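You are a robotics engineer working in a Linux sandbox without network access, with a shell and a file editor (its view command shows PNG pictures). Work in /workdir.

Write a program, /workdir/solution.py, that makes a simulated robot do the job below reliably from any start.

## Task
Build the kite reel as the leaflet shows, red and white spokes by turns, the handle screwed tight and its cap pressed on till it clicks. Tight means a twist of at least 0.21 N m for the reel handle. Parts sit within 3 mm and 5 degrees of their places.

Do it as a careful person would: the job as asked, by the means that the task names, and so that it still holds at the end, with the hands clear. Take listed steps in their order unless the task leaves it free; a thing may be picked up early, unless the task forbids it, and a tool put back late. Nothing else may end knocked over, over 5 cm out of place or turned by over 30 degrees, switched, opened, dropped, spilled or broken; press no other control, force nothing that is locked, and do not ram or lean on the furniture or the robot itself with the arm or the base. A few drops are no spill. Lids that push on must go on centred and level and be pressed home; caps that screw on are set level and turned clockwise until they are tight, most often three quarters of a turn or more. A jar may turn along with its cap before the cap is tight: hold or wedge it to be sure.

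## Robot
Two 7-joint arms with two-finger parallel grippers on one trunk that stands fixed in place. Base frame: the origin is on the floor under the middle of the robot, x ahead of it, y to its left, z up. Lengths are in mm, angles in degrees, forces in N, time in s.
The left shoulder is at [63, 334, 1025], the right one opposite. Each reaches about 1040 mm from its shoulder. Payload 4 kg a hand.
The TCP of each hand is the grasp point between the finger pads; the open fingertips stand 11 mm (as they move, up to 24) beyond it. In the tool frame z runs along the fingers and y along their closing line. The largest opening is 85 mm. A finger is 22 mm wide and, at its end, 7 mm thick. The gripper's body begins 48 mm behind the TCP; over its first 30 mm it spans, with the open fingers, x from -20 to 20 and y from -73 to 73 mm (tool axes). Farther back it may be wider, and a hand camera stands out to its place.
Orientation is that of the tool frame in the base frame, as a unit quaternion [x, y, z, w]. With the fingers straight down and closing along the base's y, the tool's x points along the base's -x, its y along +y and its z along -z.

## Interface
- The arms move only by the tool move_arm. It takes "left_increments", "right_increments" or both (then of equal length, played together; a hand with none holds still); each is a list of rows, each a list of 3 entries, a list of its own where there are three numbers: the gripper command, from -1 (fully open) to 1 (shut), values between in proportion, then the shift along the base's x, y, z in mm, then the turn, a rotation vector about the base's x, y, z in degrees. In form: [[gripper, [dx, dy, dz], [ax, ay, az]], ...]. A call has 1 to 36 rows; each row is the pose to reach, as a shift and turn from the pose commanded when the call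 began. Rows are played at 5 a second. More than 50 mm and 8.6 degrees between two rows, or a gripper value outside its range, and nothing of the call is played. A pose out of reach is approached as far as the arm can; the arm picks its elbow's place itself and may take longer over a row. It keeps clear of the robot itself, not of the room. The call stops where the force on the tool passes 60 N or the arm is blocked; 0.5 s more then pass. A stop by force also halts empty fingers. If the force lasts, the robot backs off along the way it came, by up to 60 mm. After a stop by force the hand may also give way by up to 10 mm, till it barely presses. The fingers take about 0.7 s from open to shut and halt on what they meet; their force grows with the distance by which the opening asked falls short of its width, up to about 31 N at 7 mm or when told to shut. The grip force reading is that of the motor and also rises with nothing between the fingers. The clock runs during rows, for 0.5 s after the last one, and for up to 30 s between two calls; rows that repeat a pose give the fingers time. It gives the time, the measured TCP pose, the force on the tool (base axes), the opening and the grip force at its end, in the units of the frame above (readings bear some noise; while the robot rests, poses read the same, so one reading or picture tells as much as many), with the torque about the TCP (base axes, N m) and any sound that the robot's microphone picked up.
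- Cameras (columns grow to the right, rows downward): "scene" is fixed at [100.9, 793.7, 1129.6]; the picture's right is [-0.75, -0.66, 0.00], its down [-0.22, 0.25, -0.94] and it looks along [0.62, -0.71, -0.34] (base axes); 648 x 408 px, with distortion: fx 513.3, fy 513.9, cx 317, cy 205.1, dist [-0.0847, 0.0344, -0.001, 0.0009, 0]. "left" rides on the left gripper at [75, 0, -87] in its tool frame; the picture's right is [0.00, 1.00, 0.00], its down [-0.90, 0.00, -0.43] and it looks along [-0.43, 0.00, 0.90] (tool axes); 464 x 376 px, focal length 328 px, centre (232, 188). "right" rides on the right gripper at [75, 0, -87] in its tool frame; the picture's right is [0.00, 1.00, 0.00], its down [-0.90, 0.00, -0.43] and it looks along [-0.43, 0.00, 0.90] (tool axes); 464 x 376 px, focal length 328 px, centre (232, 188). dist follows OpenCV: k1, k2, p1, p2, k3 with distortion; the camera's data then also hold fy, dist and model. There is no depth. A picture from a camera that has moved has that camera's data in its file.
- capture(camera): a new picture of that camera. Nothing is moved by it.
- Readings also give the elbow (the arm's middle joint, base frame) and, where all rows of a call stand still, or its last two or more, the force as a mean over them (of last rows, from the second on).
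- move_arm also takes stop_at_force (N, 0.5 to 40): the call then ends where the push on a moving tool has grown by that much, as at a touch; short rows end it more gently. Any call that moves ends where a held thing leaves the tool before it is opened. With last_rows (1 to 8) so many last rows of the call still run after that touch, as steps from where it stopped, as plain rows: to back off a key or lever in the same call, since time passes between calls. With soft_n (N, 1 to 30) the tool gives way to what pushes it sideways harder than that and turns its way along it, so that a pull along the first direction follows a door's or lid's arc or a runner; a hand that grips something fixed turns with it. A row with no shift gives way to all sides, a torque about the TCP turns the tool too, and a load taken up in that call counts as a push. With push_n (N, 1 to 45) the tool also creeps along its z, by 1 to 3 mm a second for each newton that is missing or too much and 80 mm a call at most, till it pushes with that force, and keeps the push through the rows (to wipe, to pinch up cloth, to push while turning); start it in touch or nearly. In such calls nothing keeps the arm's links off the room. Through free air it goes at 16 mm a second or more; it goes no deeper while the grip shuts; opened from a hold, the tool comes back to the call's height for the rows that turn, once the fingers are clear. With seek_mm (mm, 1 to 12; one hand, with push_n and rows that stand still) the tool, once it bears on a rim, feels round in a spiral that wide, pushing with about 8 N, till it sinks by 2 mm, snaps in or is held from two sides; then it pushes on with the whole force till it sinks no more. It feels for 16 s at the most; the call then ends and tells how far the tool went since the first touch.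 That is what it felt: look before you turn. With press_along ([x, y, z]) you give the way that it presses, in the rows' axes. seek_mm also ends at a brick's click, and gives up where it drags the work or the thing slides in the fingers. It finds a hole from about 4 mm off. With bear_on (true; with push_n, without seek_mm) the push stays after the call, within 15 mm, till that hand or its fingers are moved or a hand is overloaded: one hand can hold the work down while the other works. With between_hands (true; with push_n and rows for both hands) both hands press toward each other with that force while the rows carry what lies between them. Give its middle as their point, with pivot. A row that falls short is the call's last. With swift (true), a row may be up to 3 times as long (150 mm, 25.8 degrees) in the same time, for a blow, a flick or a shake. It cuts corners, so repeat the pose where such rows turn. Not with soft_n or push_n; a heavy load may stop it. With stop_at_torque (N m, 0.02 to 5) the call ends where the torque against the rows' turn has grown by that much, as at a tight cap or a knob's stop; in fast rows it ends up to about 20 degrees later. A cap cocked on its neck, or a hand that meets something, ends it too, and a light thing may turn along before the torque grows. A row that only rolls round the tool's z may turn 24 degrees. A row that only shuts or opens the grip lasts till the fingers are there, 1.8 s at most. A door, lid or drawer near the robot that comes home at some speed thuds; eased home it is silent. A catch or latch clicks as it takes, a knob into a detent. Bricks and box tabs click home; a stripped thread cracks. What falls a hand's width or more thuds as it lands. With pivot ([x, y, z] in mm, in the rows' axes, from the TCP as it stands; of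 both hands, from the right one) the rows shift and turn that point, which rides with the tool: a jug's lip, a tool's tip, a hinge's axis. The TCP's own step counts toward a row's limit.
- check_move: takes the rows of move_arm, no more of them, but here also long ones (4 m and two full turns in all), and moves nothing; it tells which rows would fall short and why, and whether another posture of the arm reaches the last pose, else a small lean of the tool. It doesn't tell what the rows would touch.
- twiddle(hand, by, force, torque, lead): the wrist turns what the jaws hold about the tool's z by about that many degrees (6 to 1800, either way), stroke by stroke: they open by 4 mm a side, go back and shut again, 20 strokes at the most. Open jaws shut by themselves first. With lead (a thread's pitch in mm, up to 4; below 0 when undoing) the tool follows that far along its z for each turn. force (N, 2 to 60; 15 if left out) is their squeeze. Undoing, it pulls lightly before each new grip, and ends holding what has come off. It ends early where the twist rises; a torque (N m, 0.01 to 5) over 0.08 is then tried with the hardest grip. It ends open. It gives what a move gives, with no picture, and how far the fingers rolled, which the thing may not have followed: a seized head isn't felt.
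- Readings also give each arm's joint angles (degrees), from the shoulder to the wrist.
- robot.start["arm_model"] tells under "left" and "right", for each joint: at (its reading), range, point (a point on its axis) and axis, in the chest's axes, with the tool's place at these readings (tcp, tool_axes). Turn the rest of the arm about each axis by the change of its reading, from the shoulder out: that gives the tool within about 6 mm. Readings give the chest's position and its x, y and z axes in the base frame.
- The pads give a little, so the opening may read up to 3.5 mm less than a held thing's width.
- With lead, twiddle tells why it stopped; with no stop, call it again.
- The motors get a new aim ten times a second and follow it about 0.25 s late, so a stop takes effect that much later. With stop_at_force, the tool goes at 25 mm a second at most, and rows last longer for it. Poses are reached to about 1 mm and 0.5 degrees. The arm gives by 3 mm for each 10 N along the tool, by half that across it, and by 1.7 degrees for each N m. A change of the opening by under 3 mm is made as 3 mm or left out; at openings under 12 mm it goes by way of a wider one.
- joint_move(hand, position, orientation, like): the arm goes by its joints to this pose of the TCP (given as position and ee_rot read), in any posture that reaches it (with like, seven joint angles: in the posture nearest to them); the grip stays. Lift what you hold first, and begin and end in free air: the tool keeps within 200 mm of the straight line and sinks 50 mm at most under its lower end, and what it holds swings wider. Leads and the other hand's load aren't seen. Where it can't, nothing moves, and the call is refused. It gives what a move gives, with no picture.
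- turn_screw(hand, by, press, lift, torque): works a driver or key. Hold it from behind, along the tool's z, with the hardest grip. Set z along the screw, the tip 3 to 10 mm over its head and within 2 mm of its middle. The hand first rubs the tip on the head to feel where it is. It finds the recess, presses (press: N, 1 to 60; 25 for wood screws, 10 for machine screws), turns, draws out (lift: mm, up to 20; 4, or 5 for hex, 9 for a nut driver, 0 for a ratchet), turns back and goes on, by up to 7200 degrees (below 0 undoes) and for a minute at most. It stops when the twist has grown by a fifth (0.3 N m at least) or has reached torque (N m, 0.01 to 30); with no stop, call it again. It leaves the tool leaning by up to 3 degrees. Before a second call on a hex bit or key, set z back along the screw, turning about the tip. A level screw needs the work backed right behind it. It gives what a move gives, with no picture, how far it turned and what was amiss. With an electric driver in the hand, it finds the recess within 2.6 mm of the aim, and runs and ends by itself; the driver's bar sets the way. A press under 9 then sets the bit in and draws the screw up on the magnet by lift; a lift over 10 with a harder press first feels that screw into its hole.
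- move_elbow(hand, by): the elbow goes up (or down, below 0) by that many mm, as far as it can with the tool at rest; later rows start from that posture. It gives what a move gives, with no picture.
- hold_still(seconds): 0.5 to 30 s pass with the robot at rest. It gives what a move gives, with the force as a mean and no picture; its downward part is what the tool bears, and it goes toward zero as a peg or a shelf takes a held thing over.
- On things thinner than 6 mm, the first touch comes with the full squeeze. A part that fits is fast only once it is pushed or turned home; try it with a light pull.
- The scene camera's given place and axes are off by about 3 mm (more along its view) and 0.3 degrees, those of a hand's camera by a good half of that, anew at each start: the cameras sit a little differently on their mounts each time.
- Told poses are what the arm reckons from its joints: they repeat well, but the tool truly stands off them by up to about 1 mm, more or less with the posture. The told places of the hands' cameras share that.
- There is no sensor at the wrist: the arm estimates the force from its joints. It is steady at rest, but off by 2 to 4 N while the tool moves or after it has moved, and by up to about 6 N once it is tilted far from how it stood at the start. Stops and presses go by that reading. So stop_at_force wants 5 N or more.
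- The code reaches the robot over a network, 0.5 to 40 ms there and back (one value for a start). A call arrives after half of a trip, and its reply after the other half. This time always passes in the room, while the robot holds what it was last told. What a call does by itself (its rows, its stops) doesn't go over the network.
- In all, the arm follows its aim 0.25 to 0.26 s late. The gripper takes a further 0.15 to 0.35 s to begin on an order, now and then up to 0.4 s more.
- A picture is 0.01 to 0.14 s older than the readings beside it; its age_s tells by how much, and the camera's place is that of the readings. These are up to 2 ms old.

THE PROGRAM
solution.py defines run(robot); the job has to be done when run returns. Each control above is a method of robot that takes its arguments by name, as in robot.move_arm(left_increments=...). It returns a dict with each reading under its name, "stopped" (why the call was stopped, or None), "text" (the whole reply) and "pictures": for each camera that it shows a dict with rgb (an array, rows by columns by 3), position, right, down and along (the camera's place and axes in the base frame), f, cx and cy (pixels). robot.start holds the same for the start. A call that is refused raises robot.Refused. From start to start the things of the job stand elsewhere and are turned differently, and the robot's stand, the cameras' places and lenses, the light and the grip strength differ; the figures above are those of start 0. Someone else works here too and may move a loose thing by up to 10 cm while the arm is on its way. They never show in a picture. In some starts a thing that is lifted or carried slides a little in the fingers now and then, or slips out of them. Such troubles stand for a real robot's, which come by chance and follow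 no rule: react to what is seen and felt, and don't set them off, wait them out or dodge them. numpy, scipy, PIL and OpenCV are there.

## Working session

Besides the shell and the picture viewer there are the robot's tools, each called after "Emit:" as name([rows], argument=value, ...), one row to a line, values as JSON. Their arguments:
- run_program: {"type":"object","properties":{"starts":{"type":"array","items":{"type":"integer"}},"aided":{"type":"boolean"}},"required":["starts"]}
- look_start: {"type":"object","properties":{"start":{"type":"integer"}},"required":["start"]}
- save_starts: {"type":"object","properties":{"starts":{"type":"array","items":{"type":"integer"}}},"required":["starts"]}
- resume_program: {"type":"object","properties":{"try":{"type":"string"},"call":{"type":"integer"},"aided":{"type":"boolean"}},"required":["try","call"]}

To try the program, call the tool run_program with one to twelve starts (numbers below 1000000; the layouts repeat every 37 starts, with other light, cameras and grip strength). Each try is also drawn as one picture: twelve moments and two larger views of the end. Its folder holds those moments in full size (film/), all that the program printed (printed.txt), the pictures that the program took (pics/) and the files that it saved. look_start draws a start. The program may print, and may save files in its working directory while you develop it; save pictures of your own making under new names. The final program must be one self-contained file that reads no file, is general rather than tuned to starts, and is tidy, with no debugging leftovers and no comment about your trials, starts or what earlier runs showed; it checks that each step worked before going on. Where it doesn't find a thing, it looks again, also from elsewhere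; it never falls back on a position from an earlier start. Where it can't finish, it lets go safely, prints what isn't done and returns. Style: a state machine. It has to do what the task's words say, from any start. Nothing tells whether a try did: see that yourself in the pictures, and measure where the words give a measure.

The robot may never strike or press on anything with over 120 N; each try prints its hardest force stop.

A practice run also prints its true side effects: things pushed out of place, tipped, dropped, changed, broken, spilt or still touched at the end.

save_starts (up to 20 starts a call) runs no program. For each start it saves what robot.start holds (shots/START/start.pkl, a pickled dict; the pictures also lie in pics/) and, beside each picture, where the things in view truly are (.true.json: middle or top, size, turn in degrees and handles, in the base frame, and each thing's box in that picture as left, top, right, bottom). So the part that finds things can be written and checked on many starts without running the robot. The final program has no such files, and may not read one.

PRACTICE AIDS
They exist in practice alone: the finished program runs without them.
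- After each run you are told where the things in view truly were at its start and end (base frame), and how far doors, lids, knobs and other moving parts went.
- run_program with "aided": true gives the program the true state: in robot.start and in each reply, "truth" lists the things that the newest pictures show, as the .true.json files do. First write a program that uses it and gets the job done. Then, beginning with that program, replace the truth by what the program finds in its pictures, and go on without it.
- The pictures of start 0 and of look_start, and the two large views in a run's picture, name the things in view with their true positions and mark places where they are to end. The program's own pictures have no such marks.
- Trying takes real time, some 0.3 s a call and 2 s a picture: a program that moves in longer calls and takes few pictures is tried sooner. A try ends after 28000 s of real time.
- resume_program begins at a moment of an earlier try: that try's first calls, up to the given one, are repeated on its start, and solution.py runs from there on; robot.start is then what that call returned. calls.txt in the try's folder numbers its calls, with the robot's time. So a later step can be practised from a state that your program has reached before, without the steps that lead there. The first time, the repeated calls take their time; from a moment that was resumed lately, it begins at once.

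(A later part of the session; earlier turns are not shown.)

```bash
cd /workdir && cat src/p4.py
```

```text
# ---------------------------------------------------------------- the arms

class Arm:
    """One arm with its hand, its camera and what it holds."""

    UPPER_ARM, FOREARM, HAND = 421.0, 314.0, 310.0
    OPEN = 85.3

    def __init__(self, robot, side):
        self.robot, self.side = robot, side
        start = robot.start
        chest = Pose(start['chest position'], np.array(start['chest axes']).T)
        self.shoulder = chest.out(start['arm_model'][side]['point'][1])
        self.senses = np.where(np.arange(7) % 2, 1, 1 if side == 'left' else -1)
        self.mount_error = Pose([0, 0, 0])
        self.command = -1.0
        self.load = self.hold = None
        self.heard_click = False
        self.note(start)

    def note(self, reply):
        def reading(name):
            return np.array(reply[f'{self.side}_{name}'], float)

        self.pose = Pose(reading('position'), Rotation.from_quat(reading('ee_rot')).as_matrix())
        self.gap, self.joints = float(reading('finger_gap')), reading('joint angles') * self.senses
        self.force, self.torque = reading('ft_force'), reading('wrist_torque')
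        self.stopped = reply['stopped'] or ''
        self.heard_click |= bool(re.search('heard:.*(snap|click)', reply['text']))
        if self.load is not None:
            thing = self.load
            thing.pose = self.pose * self.hold
            if 'left the tool' in self.stopped or self.gap < thing.shape.width / 2:
                self.load = None
                thing.lose()
                raise Fault(f'the {thing.shape.name} slipped out of the {self.side} hand')

    def take(self, thing):
        self.load, self.hold = thing, self.pose.inverse() * thing.pose

    def spin_at(self, goal):
        """The spin about the goal's axis that is nearest to the load's own and suits its holes."""
        load = self.load.pose
        spin = bearing_of(goal.R.T @ turn_onto(load.axis, goal.axis) @ load.R[:, 0])
        return spin - wrap(spin, 60) if self.load.shape.holes else spin

    def azimuth(self, point):
        return bearing_of(point - self.shoulder)

    def posture(self, pose):
        """Joint angles for the pose with the elbow up, and the strain that it takes: 0 when
        it is easy, infinite when it is out of reach or needs a straight or flipped wrist."""
        wrist = pose.p - self.HAND * pose.axis - self.shoulder
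        span = np.linalg.norm(wrist)
        a, b, c = self.UPPER_ARM, self.FOREARM, np.clip(span, 200, 734)
        pitch = angle_between(UP, wrist) - np.degrees(np.arccos((a * a + c * c - b * b) / (2 * a * c)))
        elbow = 180 - np.degrees(np.arccos((a * a + b * b - c * c) / (2 * a * b)))
        forearm = turn([0, 0, bearing_of(wrist)]) @ turn([0, pitch + elbow, 0])
        hand = forearm.T @ pose.R @ turn([0, 0, 180])
        swivel, bend = bearing_of(hand[:, 2]), angle_between(hand[:, 2], UP)
        roll = bearing_of((turn([0, -bend, 0]) @ turn([0, 0, -swivel]) @ hand)[:, 0])
        joints = np.array([-bearing_of(wrist), pitch, 0, elbow, swivel, bend, roll])
        across = -np.sign(self.shoulder[1]) * pose.p[1]
        if not (255 < span < 727 and 10 < bend < 110 and abs(swivel) < 120 and abs(roll) < 158
                and across < 260):
            return joints, np.inf
        return joints, (0.15 * max(span - 680, 0) + 0.02 * abs(roll) + 0.1 * max(abs(roll) - 110, 0)
                        + 0.02 * abs(swivel) + 0.1 * max(abs(swivel) - 85, 0)
                        + 0.2 * max(30 - bend, 0))

    def strain(self, *poses):
        return max(self.posture(pose)[1] for pose in poses)

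    def route(self, goal, step):
        """Poses in a straight line to the goal; the wrist rolls the way that its range allows."""
        start = self.pose
        roll = turn_of(start.R.T @ turn_onto(goal.axis, start.axis) @ goal.R)[2]
        if angle_between(start.axis, goal.axis) > 45 or abs(roll) > 45:
            roll = self.posture(goal)[0][6] - self.joints[6]
        swing = turn_of(goal.R @ turn([0, 0, -roll]) @ start.R.T)

        def attitude(share):
            return turn(swing * share) @ start.R @ turn([0, 0, roll * share])

        pace = max(np.linalg.norm(turn_of(attitude(s + 0.01) @ attitude(s).T)) for s in (0, 0.5, 1))
        count = int(max(np.linalg.norm(goal.p - start.p) / step, pace * 100 / 7.5)) + 1
        return [Pose(start.p + (goal.p - start.p) * share, attitude(share))
                for share in np.arange(1, count + 1) / count]

    def rows(self, poses):
        return [[self.command, (pose.p - self.pose.p).tolist(),
                 turn_of(pose.R @ self.pose.R.T).tolist()] for pose in poses]

    def send(self, rows, **options):
        self.note(self.robot.move_arm(**{f'{self.side}_increments': rows}, **options))

    def reaches(self, poses):
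        rows = self.rows(poses[::-1][::len(poses) // 30 + 1][::-1])
        return 'short' not in self.robot.check_move(**{f'{self.side}_increments': rows})['text']

    def play(self, poses):
        """Goes through the poses, which are a row apart, in free air."""
        calls = np.array_split(np.arange(len(poses)), len(poses) // 22 + 1)
        for call in calls:
            rows = self.rows([poses[i] for i in call])
            self.send(rows + rows[-1:])
            self.check_arrival(poses[call[-1]])

    def check_arrival(self, goal):
        if (self.stopped or np.linalg.norm(self.pose.p - goal.p) > 8
                or np.linalg.norm(turn_of(self.pose.R @ goal.R.T)) > 5):
            raise Fault(f'the {self.side} arm did not get to {goal.p.round()} {self.stopped}')

    def go(self, goal, step=40.0):
        self.play(self.route(goal, step))

    def swing_to(self, goal):
        """Goes to the goal by the joints, into the posture with the elbow up."""
        self.note(self.robot.joint_move(
            hand=self.side, position=goal.p.tolist(),
            orientation=Rotation.from_matrix(goal.R).as_quat().tolist(),
            like=(self.posture(goal)[0] * self.senses).tolist()))
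        self.check_arrival(goal)

    def aim(self, goal, within=0.35):
        """Corrects what a move has missed sideways."""
        for _ in range(4):
            if (flat_distance(self.pose.p, goal.p) < within and abs(self.pose.p[2] - goal.p[2]) < 2
                    and np.linalg.norm(turn_of(self.pose.R @ goal.R.T)) < within):
                break
            self.go(goal, 10.0)

    def feel_to(self, goal, force=10.0, step=5.0):
        """Moves to the goal, but stops at a touch. Tells whether it touched."""
        poses = self.route(goal, step)
        for call in np.array_split(np.arange(len(poses)), len(poses) // 36 + 1):
            self.send(self.rows([poses[i] for i in call]), stop_at_force=force)
            if self.stopped:
                return True
        self.check_arrival(goal)
        return False

    def rise(self, height):
        """Goes straight up, also out of a touch."""
        steps = np.linspace(0, height, int(height / 15) + 2)[1:]
        self.send([[self.command, [0, 0, z], [0, 0, 0]] for z in [*steps.tolist(), height]])

    def stay(self, count=2, **options):
        self.send([[self.command, [0, 0, 0], [0, 0, 0]]] * count, **options)

    def open_to(self, gap):
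        self.load = None
        self.command = 1 - 2 * min(gap, self.OPEN) / self.OPEN
        self.stay()

    def shut(self):
        self.command = 1.0
        self.stay()

    def roll(self, angle, sink=0.0, step=22.0, **options):
        """Rolls the hand about its own axis; above 0 is clockwise when it points down."""
        count = int(abs(angle) / step) + 1
        self.send([[self.command, [0, 0, -sink * share], (self.pose.axis * angle * share).tolist()]
                   for share in np.arange(1, count + 1) / count], **options)

    def twist(self, angle, step, torque):
        """Rolls clockwise, but stops at this torque. Tells whether it met that."""
        self.roll(angle, step=step, stop_at_torque=torque)
        return 'torque' in self.stopped

    def look(self):
        picture = self.robot.capture(camera=self.side)['pictures'][self.side]
        return View(picture, self.side, self.pose, self.gap, self.mount_error)

    def fit_hold(self, view, tilt):
        """The load where the view shows it between the pads, turned by no more than about tilt."""
        def place(x, _):
            return view.tool * nudge(x, UP * 12) * view.tool.inverse(), view.camera

        model = Thing(self.load.shape, self.load.pose)
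        for spread, reach in (([3, 0.5, 3, 0.5, tilt, 1], 9.0), ([1, 0.3, 1, 0.3, 0.4 * tilt, 1], 3.0)):
            model.pose = place(fit_edges([view], [model], [], place, spread, reach), view)[0] * model.pose
        return model

    def measure_hold(self, view):
        """Updates how the load sits in the fingers, if it has slid or turned. A turn does not
        show on the cap's round top, and only faintly on a thing that is held from the side."""
        thing = self.load
        sideways = angle_between(self.hold.axis, -UP) > 35
        best = max(judge([view], thing, []), 0.14)
        for tilt in (0.2,) if thing.shape is CAP else (0.2, 5.0) if sideways else (5.0,):
            slid = self.fit_hold(view, tilt)
            shift = np.linalg.norm(view.project(slid.skin) - view.project(thing.skin), axis=1).mean()
            score = judge([view], slid, [])
            if shift > 2.0 and score > 1.1 * best:
                thing.pose = slid.pose
                self.take(thing)
            best = max(best, score)


# ---------------------------------------------------------------- planning

Grasp = collections.namedtuple('Grasp', 'cost pose grip gap away')


class Planner:
    """Chooses grips and ways that are in reach and clear of the parts."""

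    def __init__(self, bench):
        self.bench = bench

    def headroom(self, tool, gap):
        """How far the fingertips, and the rest of the hand, are above the ground."""
        boxes = hand_boxes(gap)
        corners = np.array([[np.where(pick, high, low) * [1, side, 1] for side in (1, -1)
                             for pick in itertools.product((0, 1), repeat=3)]
                            for low, high in boxes])
        corners = tool.out(corners)
        above = (corners[..., 2] - self.bench.ground(corners)).min(1)
        return above[0], above[1:].min()

    def room(self, tool, gap, obstacles):
        """How far the hand is from the nearest obstacle."""
        near = obstacles[np.linalg.norm(obstacles - tool.p + 130 * tool.axis, axis=1) < 230]
        return box_distances(tool.into(near), hand_boxes(gap)).min(initial=50.0)

    def grip_on(self, shape, pose, axes, spot, gap):
        """The hand's pose in the part's frame, as deep over the spot as the ground lets it go,
        and how far beyond the TCP that leaves the spot."""
        grip = Pose(spot - shape.grip_depth * axes[:, 2], axes)
        tips, body = np.min([self.headroom(pose * grip, width) for width in (shape.width, gap)], 0)
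        back = max(0.9 - tips, 4 - body, 0) / -(pose * grip).axis[2]
        if shape.holes:
            lowest = grip.out([[x, 0, finger_length(shape.width)] for x in (-11, 11)])[:, 2].min()
            back = max(back, (shape.holes[1] + 1 - lowest) / -axes[2, 2])
        return grip * Pose(-UP * back), shape.grip_depth + back

    def stances(self, thing, awkward):
        """(the thing's pose, yaw) for the sides from which the fingers may close on it."""
        shape = thing.shape
        for pose in [thing.pose] + [thing.pose * Pose(UP * shape.height, OVER)] * shape.two_way:
            if abs(thing.lean - 90) < 45:
                rolls = (0, 12, -12, 22, -22, 32, -32) if awkward else (0,)
                yaws = bearing_of(pose.R.T @ -UP) + np.add.outer((0, 180), rolls).ravel()
            else:
                yaws = bearing_of(pose.R.T @ self.bench.board.R[:, 0]) + np.arange(0, 360, 15)
            for yaw in yaws:
                yield (pose, yaw) if shape.holes else (pose * Pose([0, 0, 0], turn(UP * yaw)), 0)

    def grasps(self, arm, thing, tilt, awkward):
        """The ways to take the thing with this tilt; awkward ones only serve to get it free."""
        shape, obstacles = thing.shape, self.bench.obstacles(thing)
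        height, deepest = shape.grip_height, finger_length(shape.width) - 0.8
        spots = [(height, shift) for shift in ((0, 4, -4, 8, -8) if awkward else (0, 4, -4))]
        if awkward and shape.size > 30 and abs(thing.lean - 90) < 45:
            spots = [(along, 0) for along in np.arange(height, shape.height / 2 - 8, -8)]
        spares = (13, 7) if awkward else (24, 13)
        for (pose, yaw), spare in itertools.product(self.stances(thing, awkward), spares):
            axes, gap = tool_axes(yaw, tilt), shape.width + spare
            tool = pose * Pose(UP * height - shape.grip_depth * axes[:, 2], axes)
            if tool.axis[2] > -0.6 or arm.strain(tool) == np.inf:
                continue
            shunned = sum(np.linalg.norm(turn_of(tool.R @ R.T)) < 25 for R in thing.bad_grips)
            for (along, shift), back in itertools.product(spots, (0, 3, 6)):
                grip, depth = self.grip_on(shape, pose, axes, UP * along + shift * axes[:, 0], gap)
                tool = pose * grip * Pose(-UP * back)
                if depth + back > deepest or self.headroom(tool, gap)[0] < 0.8:
                    continue
                room = self.room(tool, gap, obstacles)
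                cost = (arm.strain(tool) - min(room, 14) - spare / 4 + 1.5 * (depth + back)
                        + 0.6 * abs(shift) + 12 * shunned)
                if room > (2 if awkward else 3) and cost < np.inf:
                    yield Grasp(cost, pose, pose.inverse() * tool, gap, UP)
                if room > 8 and depth + back < deepest - 1:
                    break

    def with_approach(self, arm, thing, grasp):
        """The grasp with the better way in and out: from above or along the fingers. Its cost
        grows where the load would scrape on something, or be hidden from the camera."""
        tool, obstacles = grasp.pose * grasp.grip, self.bench.obstacles(thing)
        outside = obstacles[np.linalg.norm(thing.pose.into(obstacles)[:, :2], axis=1) > 6.5]
        shown = unhidden(tool.out(CAMERA), thing.skin, self.bench.known(thing)).mean()
        options = []
        for away, extra in ((UP, 0.0), (-tool.axis, 5.0)):
            steps = [away * distance for distance in (12, 28, 45, 60, 75, 90)]
            hand = min(self.room(tool.moved(step), grasp.gap, obstacles) for step in steps)
            load = min(thing.distances(outside - step).min() for step in steps[1:])
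            extra += arm.strain(tool.moved(away * 70)) / 2 + 4 * max(3 - load, 0) + 12 * (1 - shown)
            options.append(grasp._replace(cost=grasp.cost + extra if hand > 2 else np.inf, away=away))
        return min(options, key=lambda option: option.cost)

    def best_grasps(self, arm, thing, tilt, awkward):
        best = []
        for grasp in sorted(self.grasps(arm, thing, tilt, awkward), key=lambda grasp: grasp.cost):
            if len(best) == 2 and grasp.cost > best[1].cost - 3:
                break
            grasp = self.with_approach(arm, thing, grasp)
            if grasp.cost < np.inf:
                best = sorted([*best, grasp], key=lambda grasp: grasp.cost)[:2]
        return best

    def placing(self, arm, thing, hold, goal, spins, lift):
        """(cost, pose of the hand) for the best of these spins with which a thing that is held
        this way is brought to the goal from above."""
        obstacles, gap = self.bench.obstacles(thing), thing.shape.width + 12
        best = (np.inf, None)
        for spin in spins:
            tool = goal * Pose([0, 0, 0], turn([0, 0, spin])) * hold.inverse()
            strain = arm.strain(tool, tool.moved(UP * lift))
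            if strain - 14 >= best[0]:
                continue
            tips, body = self.headroom(tool, gap)
            room = min(self.room(tool, gap, obstacles), body)
            if tips > -2 and room > -1 and strain - min(room, 14) < best[0]:
                best = (strain - min(room, 14), tool)
        return best

    def plan(self, arm, thing, tilts, goals, spins, lift, awkward=False):
        """The cheapest (grasp, goal) for taking the thing to one of the goals, which come with
        costs of their own; None if there is no way."""
        best = (np.inf, None)
        for tilt in tilts:
            grasps = self.best_grasps(arm, thing, tilt, awkward)
            for grasp, (extra, goal) in itertools.product(grasps, goals):
                cost = grasp.cost + extra + 0.3 * abs(tilt - tilts[0])
                if cost - 14 < best[0]:
                    cost += self.placing(arm, thing, grasp.grip.inverse(), goal, spins, lift)[0]
                    if cost < best[0]:
                        best = (cost, (grasp, goal))
        return best[1]

    def is_clear(self, arm, tool, obstacles):
        margin = 22.0 if arm.load is None else 6.0 if arm.load.shape is BASE else 12.0
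        if min(*self.headroom(tool, arm.gap), self.room(tool, arm.gap, obstacles)) < margin:
            return False
        if arm.load is None:
            return True
        load = Thing(arm.load.shape, tool * arm.hold)
        skin = load.skin
        return min(load.distances(obstacles).min(),
                   (skin[:, 2] - self.bench.ground(skin)).min()) > margin

    def way(self, arm, goal):
        """Poses, a row apart, that lead over everything to the goal or to a clear place above
        it: first up, then across, then down."""
        obstacles = self.bench.obstacles(arm.load)
        line = [arm.pose] + arm.route(goal, 20.0)
        heights = []
        for pose in line:
            lift = 0.0
            while lift < 300 and not self.is_clear(arm, pose.moved(UP * lift), obstacles):
                lift += 8.0
            heights.append(pose.p[2] + lift)
        padded = np.pad(heights, 1, 'edge')
        tops = np.max([padded[:-2], padded[1:-1], padded[2:]], 0)
        tops = np.minimum(np.maximum.accumulate(tops), np.maximum.accumulate(tops[::-1])[::-1])
        for i in range(1, len(tops)):
            tops[i] = max(tops[i], tops[i - 1] - 32)
            tops[-1 - i] = max(tops[-1 - i], tops[-i] - 32)
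        across = [Pose([*pose.p[:2], top], pose.R) for pose, top in zip(line, tops)]
        up, down = tops[0] - arm.pose.p[2], heights[-1] - tops[-1]
        return ([arm.pose.moved(UP * z) for z in np.linspace(0, up, int(up / 20) + 2)[1:-1]] + across
                + [across[-1].moved(UP * z) for z in np.linspace(0, down, int(-down / 20) + 2)[1:]])
```

```bash
cd /workdir && sed -n 1,400p src/p5.py
```

```text
# ---------------------------------------------------------------- the job

AXLE_TIP = 137.0
SEATS = {HUB: 15.0, DISC: 80.0, BEARING: 103.0, COLLAR: 112.0, HANDLE: 124.0, CAP: 214.0}
SPOKE_ENTRY, THREAD_LENGTH, CAP_BEAD = 10.0, 6.0, 1.5
TIGHT, FIRM = 0.21, 0.48
ANY_SPIN = np.arange(0, 360, 15)
HOLE_SPINS = np.arange(0, 360, 60)
UPRIGHT_TILTS = (0, 12, -12, 25, -25)
RAISING_TILTS = (-62, -50, -40, 50, 62)
SIDE_TILTS = (90, -90, 110, -110, 70, -70)


def spoke_seat(hole):
    return Pose(SPOKE_CIRCLE * heading(60 * hole) + UP * (BASE.holes[1] - SPOKE_ENTRY))


class Job:
    """The state machine. A state does its step, checks it and names the next state."""

    TRIES = 12

    def __init__(self, robot):
        self.robot = robot
        self.bench = Bench()
        self.planner = Planner(self.bench)
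        self.left, self.right = Arm(robot, 'left'), Arm(robot, 'right')
        self.reel_lost = False
        self.state = 'survey'
        self.steps = {
            'survey': self.survey,
            'disc with axle': self.bring_base,
            'hub': self.fit_hub,
            **{f'red spoke {n + 1}': functools.partial(self.fit_spoke, RED_SPOKE, 2 * n)
               for n in range(3)},
            **{f'white spoke {n + 1}': functools.partial(self.fit_spoke, WHITE_SPOKE, 2 * n + 1)
               for n in range(3)},
            'all spokes checked': self.check_spokes,
            'drilled disc': lambda: self.fit_on_axle(DISC),
            'ball bearing': lambda: self.fit_on_axle(BEARING, drop=2.0),
            'brass collar': lambda: self.fit_on_axle(COLLAR),
            'handle set on': self.set_handle_on,
            'handle run down': self.run_handle_down,
            'handle tight': self.tighten_handle,
            'cap set on': self.set_cap_on,
            'cap pressed home': self.press_cap}

    def run(self):
        states = list(self.steps)
        tries, faulted = dict.fromkeys(states, 0), False
        while self.state != 'done' and tries[self.state] < self.TRIES:
            tries[self.state] += 1
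            try:
                if faulted:
                    self.recover()
                following = self.steps[self.state]()
                self.state = following or (states + ['done'])[states.index(self.state) + 1]
                faulted = False
            except Exception as fault:
                print(f'{self.state}: {fault}')
                tries[self.state] += getattr(fault, 'gravity', 1) - 1
                faulted = True
        if self.state == 'done':
            print('the kite reel is built')
        else:
            print('not done:', ', '.join(states[states.index(self.state):]))
        self.finish()

    def recover(self):
        """After a fault: an empty hand opens and rises clear of whatever is near it."""
        for arm in (self.right, self.left):
            height = arm.pose.p[2] - self.bench.board_top
            if arm.load is None and height < 270:
                if arm.command > 0 and arm.gap > 3:
                    arm.open_to(arm.gap + 14)
                rise = max(135 - height, 20)
                arm.rise(rise if arm.strain(arm.pose.moved(UP * rise)) < np.inf else 20)
        if self.reel_lost:
            self.find_reel()

    def finish(self):
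        """Puts down whatever is still held and takes the hands clear."""
        for arm in (self.left, self.right):
            for step in (self.set_aside, self.set_down_here, self.park):
                try:
                    step(arm)
                except Exception as fault:
                    print(f'clearing the {arm.side} hand: {fault}')

    # ---- moving about

    def other(self, arm):
        return self.right if arm is self.left else self.left

    def parking(self, arm):
        return Pose(arm.shoulder + [380, np.sign(arm.shoulder[1]) * 170, 10], tool_axes(0))

    def park(self, arm):
        if self.bench.board is not None and flat_distance(arm.pose.p, self.parking(arm).p) > 20:
            self.travel(arm, self.parking(arm), alone=False)

    def travel(self, arm, goal, alone=True):
        """Takes the hand over everything to the goal, or as low above it as is clear."""
        if alone and abs(goal.p[1] - self.other(arm).pose.p[1]) < 400:
            self.park(self.other(arm))
        poses = self.planner.way(arm, goal)
        doubtful = np.linalg.norm(turn_of(goal.R @ arm.pose.R.T)) > 60 or abs(arm.joints[4]) > 80
        flipped = arm.joints[5] < 0 and flat_distance(goal.p, arm.pose.p) > 30
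        if not flipped and (not doubtful or arm.reaches(poses)):
            arm.play(poses)
            return
        arm.go(self.airy(arm, arm.pose, arm.pose.R), 20.0)
        above = self.airy(arm, goal, goal.R)
        try:
            arm.swing_to(above)
        except self.robot.Refused:
            stages = arm.route(above, 25.0)
            for stage in stages[::-5][::-1]:
                arm.swing_to(stage)
        arm.play(self.planner.way(arm, goal))

    def airy(self, arm, pose, R):
        """A pose in reach, high above the parts, over or short of the given one."""
        high = Pose([*pose.p[:2], self.bench.board_top + 290], R)
        inward = -heading(arm.azimuth(pose.p))
        options = [high.moved(inward * back) for back in (0, 40, 80, 120)]
        return next((option for option in options if arm.strain(option) < np.inf), options[-1])

    def view_of(self, arm, point, yaw, tilt, distance):
        """The hand's pose from which its camera has the point a little above the middle."""
        axes = tool_axes(yaw, tilt)
        return Pose(point - axes @ (CAMERA + [-0.33 * distance, 0, distance]), axes)

    def look_from_two_sides(self, point, arm=None):
        arms = [arm] if arm else sorted((self.left, self.right),
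                                        key=lambda arm: flat_distance(arm.shoulder, point))
        for arm in arms:
            facing = arm.azimuth(point)
            for tilt in (20, 35):
                poses = [self.view_of(arm, point, facing, tilt, 250).turned(
                    turn(heading(facing) * swing), point) for swing in (-22, 22)]
                if arm.strain(*poses) < np.inf and arm.load is None:
                    self.travel(arm, poses[0])
                    arm.open_to(arm.OPEN)
                    views = [arm.look()]
                    self.travel(arm, poses[1])
                    return views + [arm.look()]
        return []

    def look_over_table(self, shift=(0, 0)):
        views = []
        for arm, ys in ((self.right, (-420, -230, -40)), (self.left, (160, 360, 560))):
            if arm.load is not None:
                continue
            poses = [Pose([565 + shift[0], y + shift[1], self.bench.board_top + 276], tool_axes(0, 25))
                     for y in ys]
            poses = [pose for pose in poses if arm.strain(pose) < np.inf]
            if self.bench.board is None:
                arm.swing_to(poses[0])
            else:
                self.travel(arm, poses[0])
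            arm.open_to(arm.OPEN)
            for pose in poses:
                arm.go(pose)
                views.append(arm.look())
            arm.go(self.parking(arm))
        return views

    # ---- finding things

    def survey(self):
        bench, views = self.bench, []
        bench.board = None
        for arm in (self.left, self.right):
            arm.swing_to(self.parking(arm))
        for shift in ((0, 0), (90, 95)):
            views += self.look_over_table(shift)
            bench.find_discs(views)
            for shape in SPOKES:
                bench.find([thing for thing in bench.things if thing.shape is shape], views)
            if len(bench.known()) >= 8:
                break
        bench.place_board()
        for thing in bench.known():
            bench.settle(thing)
        for shape in (BEARING, CAP, HANDLE, HUB, COLLAR):
            things = [bench.one(shape)]
            bench.find(things, views) or bench.find(things, views, 'fallen')
        for disc in (bench.base, bench.disc):
            self.locate(disc)
        for arm in (self.right, self.left):
            self.calibrate(arm, min(bench.base, bench.disc,
                                    key=lambda disc: flat_distance(disc.middle, arm.shoulder)))
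        for view in views:
            view.camera = view.told * getattr(self, view.side).mount_error
        for thing in bench.known(bench.base, bench.disc):
            thing.pose = fit_pose(thing.views, thing, bench.known(thing), [4, 4, 1, 0.3, 0.3, 1], 5)
        bench.place_board()
        for thing in bench.known():
            bench.settle(thing)

    def calibrate(self, arm, disc):
        """Finds how the camera sits on the hand, from views of a disc with the wrist rolled."""
        facing = arm.azimuth(disc.middle)
        options = [tool_axes(facing, tilt) for tilt in (0, 10, 20, 30)]
        options = [Pose(disc.pose.p - 225 * axes[:, 2], axes) for axes in options]
        above = min(options, key=lambda pose: arm.strain(pose) + 0.1 * angle_between(pose.axis, -UP))
        self.travel(arm, above * Pose([0, 0, 0], turn([0, 0, -100])))
        views = [arm.look()]
        for _ in range(2):
            arm.roll(100)
            arm.stay()
            views.append(arm.look())
        others = self.bench.known(disc)

        def place(x, view):
            return nudge(x[6:], disc.pose.p), view.told * Pose(x[:3], turn(x[3:6]))

        spread = [3, 3, 3, 0.3, 0.3, 0.2, 5, 5, 0.1, 0.1, 0.1, 2]
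        x = fit_edges(views, [disc], others, place, spread, 9.0)
        mount_error = Pose(x[:3], turn(x[3:6]))
        model = Thing(disc.shape, nudge(x[6:], disc.pose.p) * disc.pose)
        for view in views:
            view.camera = view.told * mount_error
        if min(judge([view], model, others) for view in views) < self.bench.SURE:
            disc.lose()
            raise Fault(f'the {disc.shape.name} was not where it had been seen')
        arm.mount_error, disc.pose = mount_error, model.pose

    def spot(self, thing, views):
        """Looks for a lost thing in the views; tells whether it was found."""
        for kind in ('usual', 'fallen', 'leaning'):
            if thing.shape.holes:
                self.bench.find_discs(views, kind)
            else:
                self.bench.find([thing], views, kind)
            if thing.pose is not None:
                return True
        return False

    def locate(self, thing):
        """Makes sure that a loose thing's place is known: looks near where it was last seen,
        then all over the table."""
        if thing.pose is not None:
            return
        if thing.last_seen is not None:
            near = np.array([*thing.last_seen[:2], self.bench.board_top + 20])
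            if self.spot(thing, self.look_from_two_sides(near)):
                return
        for shift in ((0, 0), (90, 95), (110, -60)):
            if self.spot(thing, self.look_over_table(shift)):
                return
        raise Fault(f'the {thing.shape.name} was not found', gravity=4)

    def study(self, thing):
        """Measures height and slope of a thing that does not simply stand on the board."""
        bench = self.bench
        inside = bench.beyond_board(thing.middle) < -min(thing.shape.size + 5, 40)
        if inside and thing.lean < 5 and abs(thing.pose.p[2] - bench.board_top) < 3:
            return
        views = self.look_from_two_sides(thing.middle)
        if views:
            score, pose = bench.refine(thing, thing.pose, views, views[0])
            if score < bench.SURE:
                thing.lose()
                if not self.spot(thing, views):
                    raise Fault(f'the {thing.shape.name} was not where it had been seen')
            else:
                thing.pose, thing.views = pose, views
                bench.settle(thing)

    def watch_reel(self, view):
        """Updates the reel's place from the view; it is a fault if that has changed much."""
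        if not self.bench.follow_reel(view):
            self.reel_lost = not self.bench.search_reel(view, 130)
            raise Fault('the reel is not to be seen' if self.reel_lost else 'the reel has been moved')

    def find_reel(self):
        """Looks for the reel from both sides of where it was, then all over the table."""
        near = self.bench.base.middle
        for look in (lambda: self.look_from_two_sides(near), self.look_over_table):
            if any(self.bench.search_reel(view, 250) for view in look()):
                self.reel_lost = False
                return
        raise Fault('the reel was not found')

    def look_at_reel(self, arm, above=0.0):
        """Looks at the reel from over its top, or as near to that as the arm reaches."""
        bench = self.bench
        top = max(thing.skin[:, 2].max() for thing in [bench.base, *bench.fitted()])
        over = np.array([*bench.base.pose.p[:2], max(top, bench.board_top + above) + 50])
        facing = arm.azimuth(over)
        poses = [Pose(over - back * heading(facing), tool_axes(facing, tilt))
                 for back, tilt in ((25, 8), (40, 16), (70, 28), (120, 45), (170, 58))]
        self.travel(arm, next((pose for pose in poses if arm.strain(pose) < 5), poses[-1]))
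        return arm.look()

    # ---- taking and putting

    def pick(self, arm, thing, grasp):
        """Takes the thing, which is looked at again from near by and between the fingers."""
        bench, shape, grip, away = self.bench, thing.shape, grasp.grip, grasp.away
        thing.pose, tool = grasp.pose, grasp.pose * grip
        if arm.gap < grasp.gap - 2 or arm.gap > grasp.gap + 3:
            arm.open_to(grasp.gap)
        starts = [tool.moved(away * distance) for distance in range(30, 130, 10)]
        obstacles = bench.obstacles()
        self.travel(arm, next((start for start in starts if arm.strain(start) < np.inf
                               and self.planner.is_clear(arm, start, obstacles)), starts[0]))
        view = arm.look()
        if not bench.follow(thing, view):
            thing.lose()
            self.spot(thing, [view])
            raise Fault(f'the {shape.name} was not where it had been seen')
        if flat_distance(thing.pose.p, grasp.pose.p) > 9:
            raise Fault(f'the {shape.name} has moved')
        tool = thing.pose * grip
        way_in = away * (arm.pose.p[2] - tool.p[2]) / away[2]
        arm.go(tool.moved(way_in))
        thing.bad_grips.append(tool.R)
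        if arm.feel_to(tool, force=9.0):
            if arm.pose.p[2] > tool.p[2] + 2.5:
                arm.go(tool.moved(way_in), 15.0)
                raise Fault(f'the fingers met something above the {shape.name}')
            arm.rise(1.5)
        found = bench.follow(thing, arm.look(), reach=6.0)
        miss = arm.pose.into((thing.pose * grip).p)
        if not found or abs(miss[0]) > 3.5 or abs(miss[1]) > 5:
            thing.lose()
            arm.go(tool.moved(way_in), 15.0)
            raise Fault(f'the {shape.name} is not between the fingers')
        if np.abs(miss[:2]).max() > 1.2:
            arm.go(Pose([*(thing.pose * grip).p[:2], arm.pose.p[2]], arm.pose.R))
        arm.shut()
        if abs(arm.gap - shape.width) > 3:
            thing.lose()
            arm.open_to(grasp.gap)
            arm.go(tool.moved(way_in), 15.0)
            raise Fault(f'the fingers did not close on the {shape.name}')
        hold = arm.pose.inverse() * thing.pose
        held_at = hold.out(UP * shape.grip_height)
        hold = hold.turned(turn_onto(hold.axis, hold.axis * [1, 0, 1]), held_at)
        thing.pose = arm.pose * hold.moved(held_at * [0, -1, 0])
        arm.take(thing)
        arm.heard_click = False
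        if away[:2].any():
            arm.go(arm.pose.moved(0.7 * way_in), 12.0)
        thing.bad_grips.clear()

    def let_go(self, arm):
        arm.open_to(arm.load.shape.width + 14)

    def hand_pose(self, arm, goal, spins, lift):
        """The hand's pose that has its load at the goal. Once over that, the load keeps its spin."""
        load = arm.load.pose
        over = flat_distance(load.p, goal.p) < 20 and angle_between(load.axis, goal.axis) < 20
        for choice in ([arm.spin_at(goal)], spins) if over else (spins,):
            tool = self.planner.placing(arm, arm.load, arm.hold, goal, choice, lift)[1]
            if tool is not None:
                return tool
        raise Fault(f'no way to bring the {arm.load.shape.name} to its place')

    def put_down(self, arm, goal, spins=ANY_SPIN):
        thing = arm.load
        self.travel(arm, self.hand_pose(arm, goal, spins, 30))
        arm.measure_hold(arm.look())
        tool = self.hand_pose(arm, goal, spins, 30)
        self.travel(arm, tool)
        if not arm.feel_to(tool.moved(UP * 4)):
            arm.feel_to(tool.moved(UP * -9), force=7.0, step=1.5)
        miss = arm.pose.p[2] - tool.p[2]
        if miss > 10:
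            raise Fault(f'the {thing.shape.name} met something on its way down')
        self.let_go(arm)
        spot = np.array([*thing.middle[:2], self.bench.board_top])
        thing.pose, thing.views = resting_pose(thing.shape, thing.pose.R, spot), []
        self.bench.settle(thing)

    def set_aside(self, arm):
        """Puts the load down on a free place: upright if that can be done, and if need be with
        the fingertips touching down first."""
        thing = arm.load
        if thing is None:
            return
        attitudes = [np.eye(3), *map(lying_attitude, range(0, 360, 60)), thing.pose.R]
        for attitude, above in itertools.product(attitudes, (0, 9)):
            for _, goal in self.free_goals(thing, attitude):
                goal = goal.moved(UP * above)
                if self.planner.placing(arm, thing, arm.hold, goal, ANY_SPIN, 30)[1] is not None:
                    self.put_down(arm, goal)
                    return
        raise Fault(f'no place to put the {thing.shape.name} down')

    def set_down_here(self, arm):
        """Lowers the load straight down until it touches, and lets go of it."""
        if arm.load is not None:
            arm.feel_to(arm.pose.moved(UP * (self.bench.board_top - 15 - arm.load.skin[:, 2].min())))
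            self.let_go(arm)
```

```bash
cd /workdir && sed -n 400,770p src/p5.py
```

```text
            self.let_go(arm)

    def free_goals(self, thing, attitude, reach=610.0, near=None):
        """A few (cost, pose) of free places for the thing, well in reach of the left hand."""
        shape = thing.shape
        lying = abs(attitude[2, 2]) < 0.5
        spots, room = self.bench.free_spots(thing, shape.size if lying else shape.radius)
        near = thing.middle if near is None else near
        wanted = 15 if shape.holes else 55
        far = np.linalg.norm(spots[:, :2] - self.left.shoulder[:2], axis=1) - reach
        costs = (0.6 * np.maximum(wanted - room, 0) + 0.25 * np.maximum(far, 0)
                 + 0.03 * np.linalg.norm(spots[:, :2] - near[:2], axis=1))
        costs[(room < 6) | (far > 75)] = np.inf
        goals = []
        while len(goals) < 4 and costs.min() < np.inf:
            best = spots[costs.argmin()]
            goals.append((costs.min(), resting_pose(shape, attitude, best)))
            costs[np.linalg.norm(spots - best, axis=1) < 45] = np.inf
        return goals

    def relay(self, thing):
        """Stands the thing up where the left hand can take it, or lays it down on the way to that."""
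        upright = self.free_goals(thing, np.eye(3))
        on_side = [goal for yaw in (120, 240, 180)
                   for goal in self.free_goals(thing, lying_attitude(yaw))]
        if thing.lean < 45 or thing.lean > 135 and thing.shape.two_way:
            choices = [(UPRIGHT_TILTS, upright, ANY_SPIN, False),
                       (UPRIGHT_TILTS + (38, -38, 50, -50), upright, ANY_SPIN, True)]
        elif thing.lean > 135:
            choices = [((135, -135), on_side, (0, 180), awkward) for awkward in (False, True)]
        else:
            choices = [(RAISING_TILTS, upright, ANY_SPIN, False),
                       (SIDE_TILTS, on_side, (0, 180), False),
                       (SIDE_TILTS + (130, -130, 50, -50), on_side, (0, 180), True)]
        arms = sorted((self.left, self.right), key=lambda arm: flat_distance(arm.shoulder, thing.middle))
        for (tilts, goals, spins, awkward), arm in itertools.product(choices, arms):
            plan = self.planner.plan(arm, thing, tilts, goals, spins, 40, awkward)
            if plan is not None:
                self.pick(arm, thing, plan[0])
                self.put_down(arm, plan[1], spins)
                return
        thing.lose()
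        raise Fault(f'no way to take the {thing.shape.name}', gravity=2)

    def fetch(self, thing, goal, tilts, spins, lift):
        """Gets the thing into the left hand, held so that it can be brought to the goal."""
        arm = self.left
        self.set_aside(self.right)
        if (arm.load is thing and angle_between(arm.hold.axis, -UP) < np.abs(tilts).max() + 15
                and self.planner.placing(arm, thing, arm.hold, goal, spins, lift)[1] is not None):
            return
        self.set_aside(arm)
        for _ in range(4):
            self.locate(thing)
            self.study(thing)
            plan = self.planner.plan(arm, thing, tilts, [(0.0, goal)], spins, lift)
            if plan is not None:
                self.pick(arm, thing, plan[0])
                return
            self.relay(thing)
        raise Fault(f'the {thing.shape.name} could not be brought into reach')

    # ---- fitting parts

    def review(self):
        """Looks again how the load sits in the left hand and where the reel stands."""
        view = self.left.look()
        self.left.measure_hold(view)
        if self.bench.shows_reel(view):
            self.watch_reel(view)

    def line_up(self, seat, height, spins, drop=0.0):
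        """Brings the load over its seat, by this height, and lines it up by pictures. Gives
        the pose of the hand with which it would be seated."""
        arm = self.left
        for _ in range(3):
            goal = (self.bench.base.pose * seat).moved(UP * drop)
            tool = self.hand_pose(arm, goal, spins, height - drop)
            self.travel(arm, tool.moved(UP * (height - drop)))
            self.review()
            tool = self.seated_hand(seat)
            if flat_distance(tool.p, arm.pose.p) < 8:
                break
        if arm.pose.p[2] > tool.p[2] + height + 25:
            arm.go(Pose([*tool.p[:2], arm.pose.p[2]], tool.R))
            if arm.feel_to(tool.moved(UP * (height + 4))):
                raise Fault(f'the {arm.load.shape.name} met something above its place')
            self.review()
            tool = self.seated_hand(seat)
        if arm.pose.p[2] > tool.p[2] + height + 3:
            arm.go(tool.moved(UP * (height + 1)), 5.0)
        arm.aim(tool.moved(UP * height))
        return tool

    def seated_hand(self, seat):
        """The hand's pose that seats its load, with no more spin than that takes."""
        arm, goal = self.left, self.bench.base.pose * seat
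        return goal * Pose([0, 0, 0], turn([0, 0, arm.spin_at(goal)])) * arm.hold.inverse()

    def insert(self, seat, entry, spins, drop=0.0, slack=2.0):
        """Lowers the load, which enters at this height above its seat, until it is home, or is
        to drop the rest of the way. A load that stays up is lined up anew, then felt in."""
        arm = self.left
        for attempt in range(3):
            tool = self.line_up(seat, entry + 4, spins, drop)
            stages = [(max(entry - 5, drop), 1.5), (drop + 3, 5.0), (drop - 2.0 * (drop < 5), 1.5)]
            for height, step in stages:
                goal = tool.moved(UP * height)
                if arm.pose.p[2] > goal.p[2] + 1 and arm.feel_to(goal, force=9.0, step=step):
                    break
            if attempt > 0 and arm.pose.p[2] - tool.p[2] > entry - 3:
                arm.stay(3, push_n=12.0, seek_mm=4.0, press_along=[0, 0, -1])
                if drop + slack < arm.pose.p[2] - tool.p[2] < entry - 3:
                    arm.feel_to(Pose([*arm.pose.p[:2], tool.p[2] + drop - 1], arm.pose.R), 12.0)
            if arm.pose.p[2] - tool.p[2] < drop + slack or arm.heard_click:
                return
            print(f'the {arm.load.shape.name} stays {arm.pose.p[2] - tool.p[2]:.1f} mm too high')
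            arm.go(Pose([*arm.pose.p[:2], tool.p[2] + entry + 14], arm.pose.R), 8.0)
            self.review()
            if arm.load.shape is DISC:
                self.watch_reel(self.look_at_reel(self.right))
        name = arm.load.shape.name
        if arm.load.shape not in SPOKES:
            self.set_aside(arm)
        raise Fault(f'the {name} does not go home')

    def seat_miss(self, thing, seat, view, heights=(0.0,), sure=Bench.LIKELY):
        """How far above its seat the view shows the thing; infinite if it is not there."""
        others, seated = self.bench.known(thing), self.bench.base.pose * seat
        models = [Thing(thing.shape, seated.moved(UP * height)) for height in heights]
        model = max(models, key=lambda model: judge([view], model, others))
        model.pose = fit_pose([view], model, others, [0.4, 0.4, 3, 0.3, 0.3, 1], 6.0)
        return model.pose.p[2] - seated.p[2] if judge([view], model, others) > sure else np.inf

    def sits(self, thing, seat, entry, slack):
        """Whether the thing, which no hand holds, is in its place. One that hangs above its
        place is noted there, to be taken again."""
        bench, lowest = self.bench, -THREAD_LENGTH * (thing.shape is HANDLE)
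        for above, heights in ((0, [0.0]), (230, np.arange(lowest, entry + 3, 3.0))):
            thing.seat = seat
            bench.set_reel(bench.base.pose)
            view = self.look_at_reel(self.left, above)
            if not bench.follow_reel(view):
                thing.lose()
                self.watch_reel(view)
            miss = self.seat_miss(thing, seat, view, heights)
            if lowest - 3 < miss < max(slack, 3):
                thing.seat = seat
                bench.set_reel(bench.base.pose)
                return True
        thing.pose, thing.seat = (bench.base.pose * seat).moved(UP * min(miss, entry)), None
        if miss == np.inf:
            thing.lose()
        return False

    def fit(self, thing, seat, entry, tilts, spins, drop=0.0, slack=2.0):
        """Takes the thing to its seat on the reel, and makes sure that it sits there."""
        if thing.pose is None and thing.last_seen is not None:
            near = flat_distance(thing.last_seen, (self.bench.base.pose * seat).p) < 12
            if near and self.sits(thing, seat, entry, slack):
                return
        goal = (self.bench.base.pose * seat).moved(UP * drop)
        self.fetch(thing, goal, tilts, spins, entry + 15 - drop)
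        self.insert(seat, entry, spins, drop, slack)
        self.let_go(self.left)
        if not self.sits(thing, seat, entry, slack):
            raise Fault(f'the {thing.shape.name} does not sit in its place')

    # ---- the steps

    def base_too_far(self):
        return flat_distance(self.bench.base.pose.p, self.left.shoulder) > 648

    def bring_base(self):
        """Brings the disc with the axle well into the left hand's reach, if it is not there."""
        base, arm = self.bench.base, self.left
        if arm.load is not base:
            self.set_aside(arm)
            self.locate(base)
            if not self.base_too_far():
                return None
            plan = self.planner.plan(arm, base, UPRIGHT_TILTS, self.free_goals(base, base.pose.R),
                                     ANY_SPIN, 20)
            if plan is None:
                raise Fault('no way to bring the disc with the axle into reach')
            self.pick(arm, base, plan[0])
        self.put_down(arm, self.free_goals(base, base.pose.R)[0][1], [0])
        self.watch_reel(self.look_at_reel(arm))
        return 'disc with axle'

    def fit_hub(self):
        return 'disc with axle' if self.base_too_far() else self.fit_on_axle(HUB, 9.0, 8.0)

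    def fit_on_axle(self, shape, drop=0.0, slack=2.0):
        height, tilts = SEATS[shape], UPRIGHT_TILTS + RAISING_TILTS * (shape in (BEARING, COLLAR))
        self.fit(self.bench.one(shape), Pose(UP * height), AXLE_TIP - height, tilts,
                 HOLE_SPINS if shape.holes else ANY_SPIN, drop, slack)

    def spoke_in(self, hole):
        return next((thing for thing in self.bench.fitted()
                     if flat_distance(thing.seat.p, spoke_seat(hole).p) < 1), None)

    def fit_spoke(self, shape, hole):
        if self.spoke_in(hole) is None:
            loose = [thing for thing in self.bench.things if thing.shape is shape and thing.seat is None]
            thing = min(loose, key=lambda thing: -1 if thing is self.left.load or thing.pose is None
                        else flat_distance(thing.middle, self.bench.base.middle))
            self.fit(thing, spoke_seat(hole), SPOKE_ENTRY, UPRIGHT_TILTS, ANY_SPIN)

    def check_spokes(self):
        """Makes sure that no spoke has been knocked out, before the drilled disc covers them."""
        view = self.look_at_reel(self.left)
        self.watch_reel(view)
        for hole in range(6):
            thing, seat = self.spoke_in(hole), spoke_seat(hole)
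            if thing is None or (self.seat_miss(thing, seat, view) > 3
                                 and not self.sits(thing, seat, SPOKE_ENTRY, 3.0)):
                return 'red spoke 1'
        return None

    def set_handle_on(self):
        height = SEATS[HANDLE] + THREAD_LENGTH
        self.fit(self.bench.one(HANDLE), Pose(UP * height), AXLE_TIP - height, (0, 12), ANY_SPIN)

    def take_handle(self, roll):
        """Puts the open left hand round the handle, its wrist rolled to this angle."""
        arm, handle = self.left, self.bench.one(HANDLE)

        def around():
            held_at = handle.pose.out(UP * (HANDLE.grip_height + HANDLE.grip_depth))
            return Pose(held_at, turn_onto(arm.pose.axis, -UP) @ arm.pose.R)

        if np.linalg.norm(arm.pose.p - around().p) > 8:
            arm.open_to(HANDLE.width + 24)
            self.travel(arm, Pose(around().p, tool_axes(arm.azimuth(handle.middle))))
            self.watch_reel(arm.look())
            arm.go(Pose([*around().p[:2], arm.pose.p[2]], around().R))
            if arm.feel_to(around()):
                raise Fault('the fingers met the handle')
        arm.roll(roll - arm.joints[6])
        arm.aim(around(), 0.7)

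    def grip_handle(self):
        self.left.shut()
        if abs(self.left.gap - HANDLE.width) > 3:
            self.bench.one(HANDLE).lose()
            raise Fault('the fingers did not close on the handle')

    def handle_height(self):
        """Opens the left hand and looks at the reel and the handle. Gives how far the handle
        has still to go down, and how far the reel has turned."""
        bench, handle = self.bench, self.bench.one(HANDLE)
        self.left.open_to(HANDLE.width + 12)
        view, before = self.left.look(), bench.base.pose
        self.watch_reel(view)
        miss = self.seat_miss(handle, Pose(UP * SEATS[HANDLE]), view, np.arange(THREAD_LENGTH + 1), 0.15)
        if miss == np.inf:
            raise Fault('the handle is not to be seen on the axle')
        handle.seat = Pose(UP * (SEATS[HANDLE] + np.clip(miss, 0, THREAD_LENGTH)))
        bench.set_reel(bench.base.pose)
        return miss, turn_of(bench.base.pose.R @ before.R.T)[2]

    def run_handle_down(self):
        """Turns the handle clockwise, stroke by stroke, until it is down or the reel turns along."""
        if self.bench.one(HANDLE).seat is None:
            return 'handle set on'
        for _ in range(9):
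            self.take_handle(-135)
            self.grip_handle()
            self.left.roll(270, sink=1.2)
            to_go, turned = self.handle_height()
            if to_go < (2.0 if abs(turned) > 12 else 0.3):
                return None
        raise Fault('the handle does not go down')

    def holding_pose(self):
        """Where the shut right hand, coming from the side, has a fingertip on the upper disc."""
        arm, disc = self.right, self.bench.disc
        top = disc.pose.out(UP * DISC.holes[1])
        poses = []
        for yaw in arm.azimuth(top) + np.arange(20, 91, 10):
            axes = tool_axes(yaw + 180, -50)
            poses.append(Pose(top - 70 * heading(yaw) - axes @ [11, 0, finger_length(0)], axes))
        return min(poses, key=lambda pose: arm.strain(pose, pose.moved(UP * 30 - 90 * pose.axis)))

    def hold_reel(self, touch):
        """Presses on the upper disc, so that the reel cannot turn."""
        arm = self.right
        arm.shut()
        self.travel(arm, touch.moved(UP * 15 - 90 * touch.axis), alone=False)
        arm.go(touch.moved(UP * 15), 15.0)
        if not arm.feel_to(touch.moved(UP * -8), force=7.0, step=2.0):
            raise Fault('the right hand found nothing to hold down')
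        arm.stay(6, push_n=28.0, bear_on=True, press_along=[0, 0, -1])

    def release_reel(self):
        arm = self.right
        if flat_distance(arm.pose.p, self.bench.base.pose.p) < 130:
            arm.rise(30)
            arm.go(arm.pose.moved(-90 * arm.pose.axis), 20.0)
        self.park(arm)

    def tighten_handle(self):
        """With the reel held down, twists the handle slowly to feel that it is tight, then
        on until it is firm or the pads slip on it."""
        arm = self.left
        self.release_reel()
        if self.bench.one(HANDLE).seat is None:
            return 'handle set on'
        facing_away = Pose(arm.pose.p, tool_axes(bearing_of(self.holding_pose().axis)))
        first_roll = np.clip(arm.posture(facing_away)[0][6] - 50, -135, 0)
        self.take_handle(first_roll)
        self.hold_reel(self.holding_pose())
        tight_strokes = 0
        for _ in range(10):
            self.grip_handle()
            tight = arm.twist(41, 6.0, TIGHT + 0.08)
            if not (tight and arm.twist(35, 6.0, FIRM)):
                arm.twist(65, 22.0, FIRM)
            to_go, turned = self.handle_height()
            tight_strokes += tight and to_go < 2 and abs(turned) < 4
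            if tight_strokes == 2:
                self.release_reel()
                return None
            self.take_handle(first_roll)
        raise Fault('the handle does not get tight')

    def set_cap_on(self):
        """Lets the cap down onto the bead of the handle's peg."""
        height = SEATS[CAP] + CAP_BEAD
        self.fit(self.bench.one(CAP), Pose(UP * height), SEATS[HANDLE] + HANDLE.height - height,
                 UPRIGHT_TILTS + RAISING_TILTS, ANY_SPIN, drop=3.0)

    def press_cap(self):
        """Presses on the cap with the shut fingers until it clicks, and looks that it is home."""
        arm, cap = self.left, self.bench.one(CAP)
        if cap.seat is None:
            return 'cap set on'
        top = cap.pose.out(UP * CAP.height)
        touch = Pose(top + UP * finger_length(0), tool_axes(arm.azimuth(top)))
        arm.shut()
        self.travel(arm, touch)
        arm.aim(touch.moved(UP * 10))
        arm.feel_to(touch.moved(UP * 3), force=7.0, step=2.0)
        for force in (22.0, 33.0):
            arm.stay(12, push_n=force)
            if arm.heard_click:
                break
        arm.rise(30)
        arm.open_to(CAP.width + 14)
        view = self.look_at_reel(arm)
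        self.watch_reel(view)
        miss = self.seat_miss(cap, Pose(UP * SEATS[CAP]), view)
        if miss > 4:
            cap.lose()
        if miss > (2.5 if arm.heard_click else 0.8):
            raise Fault('the cap has not clicked home')
        return None


def run(robot):
    Job(robot).run()
```

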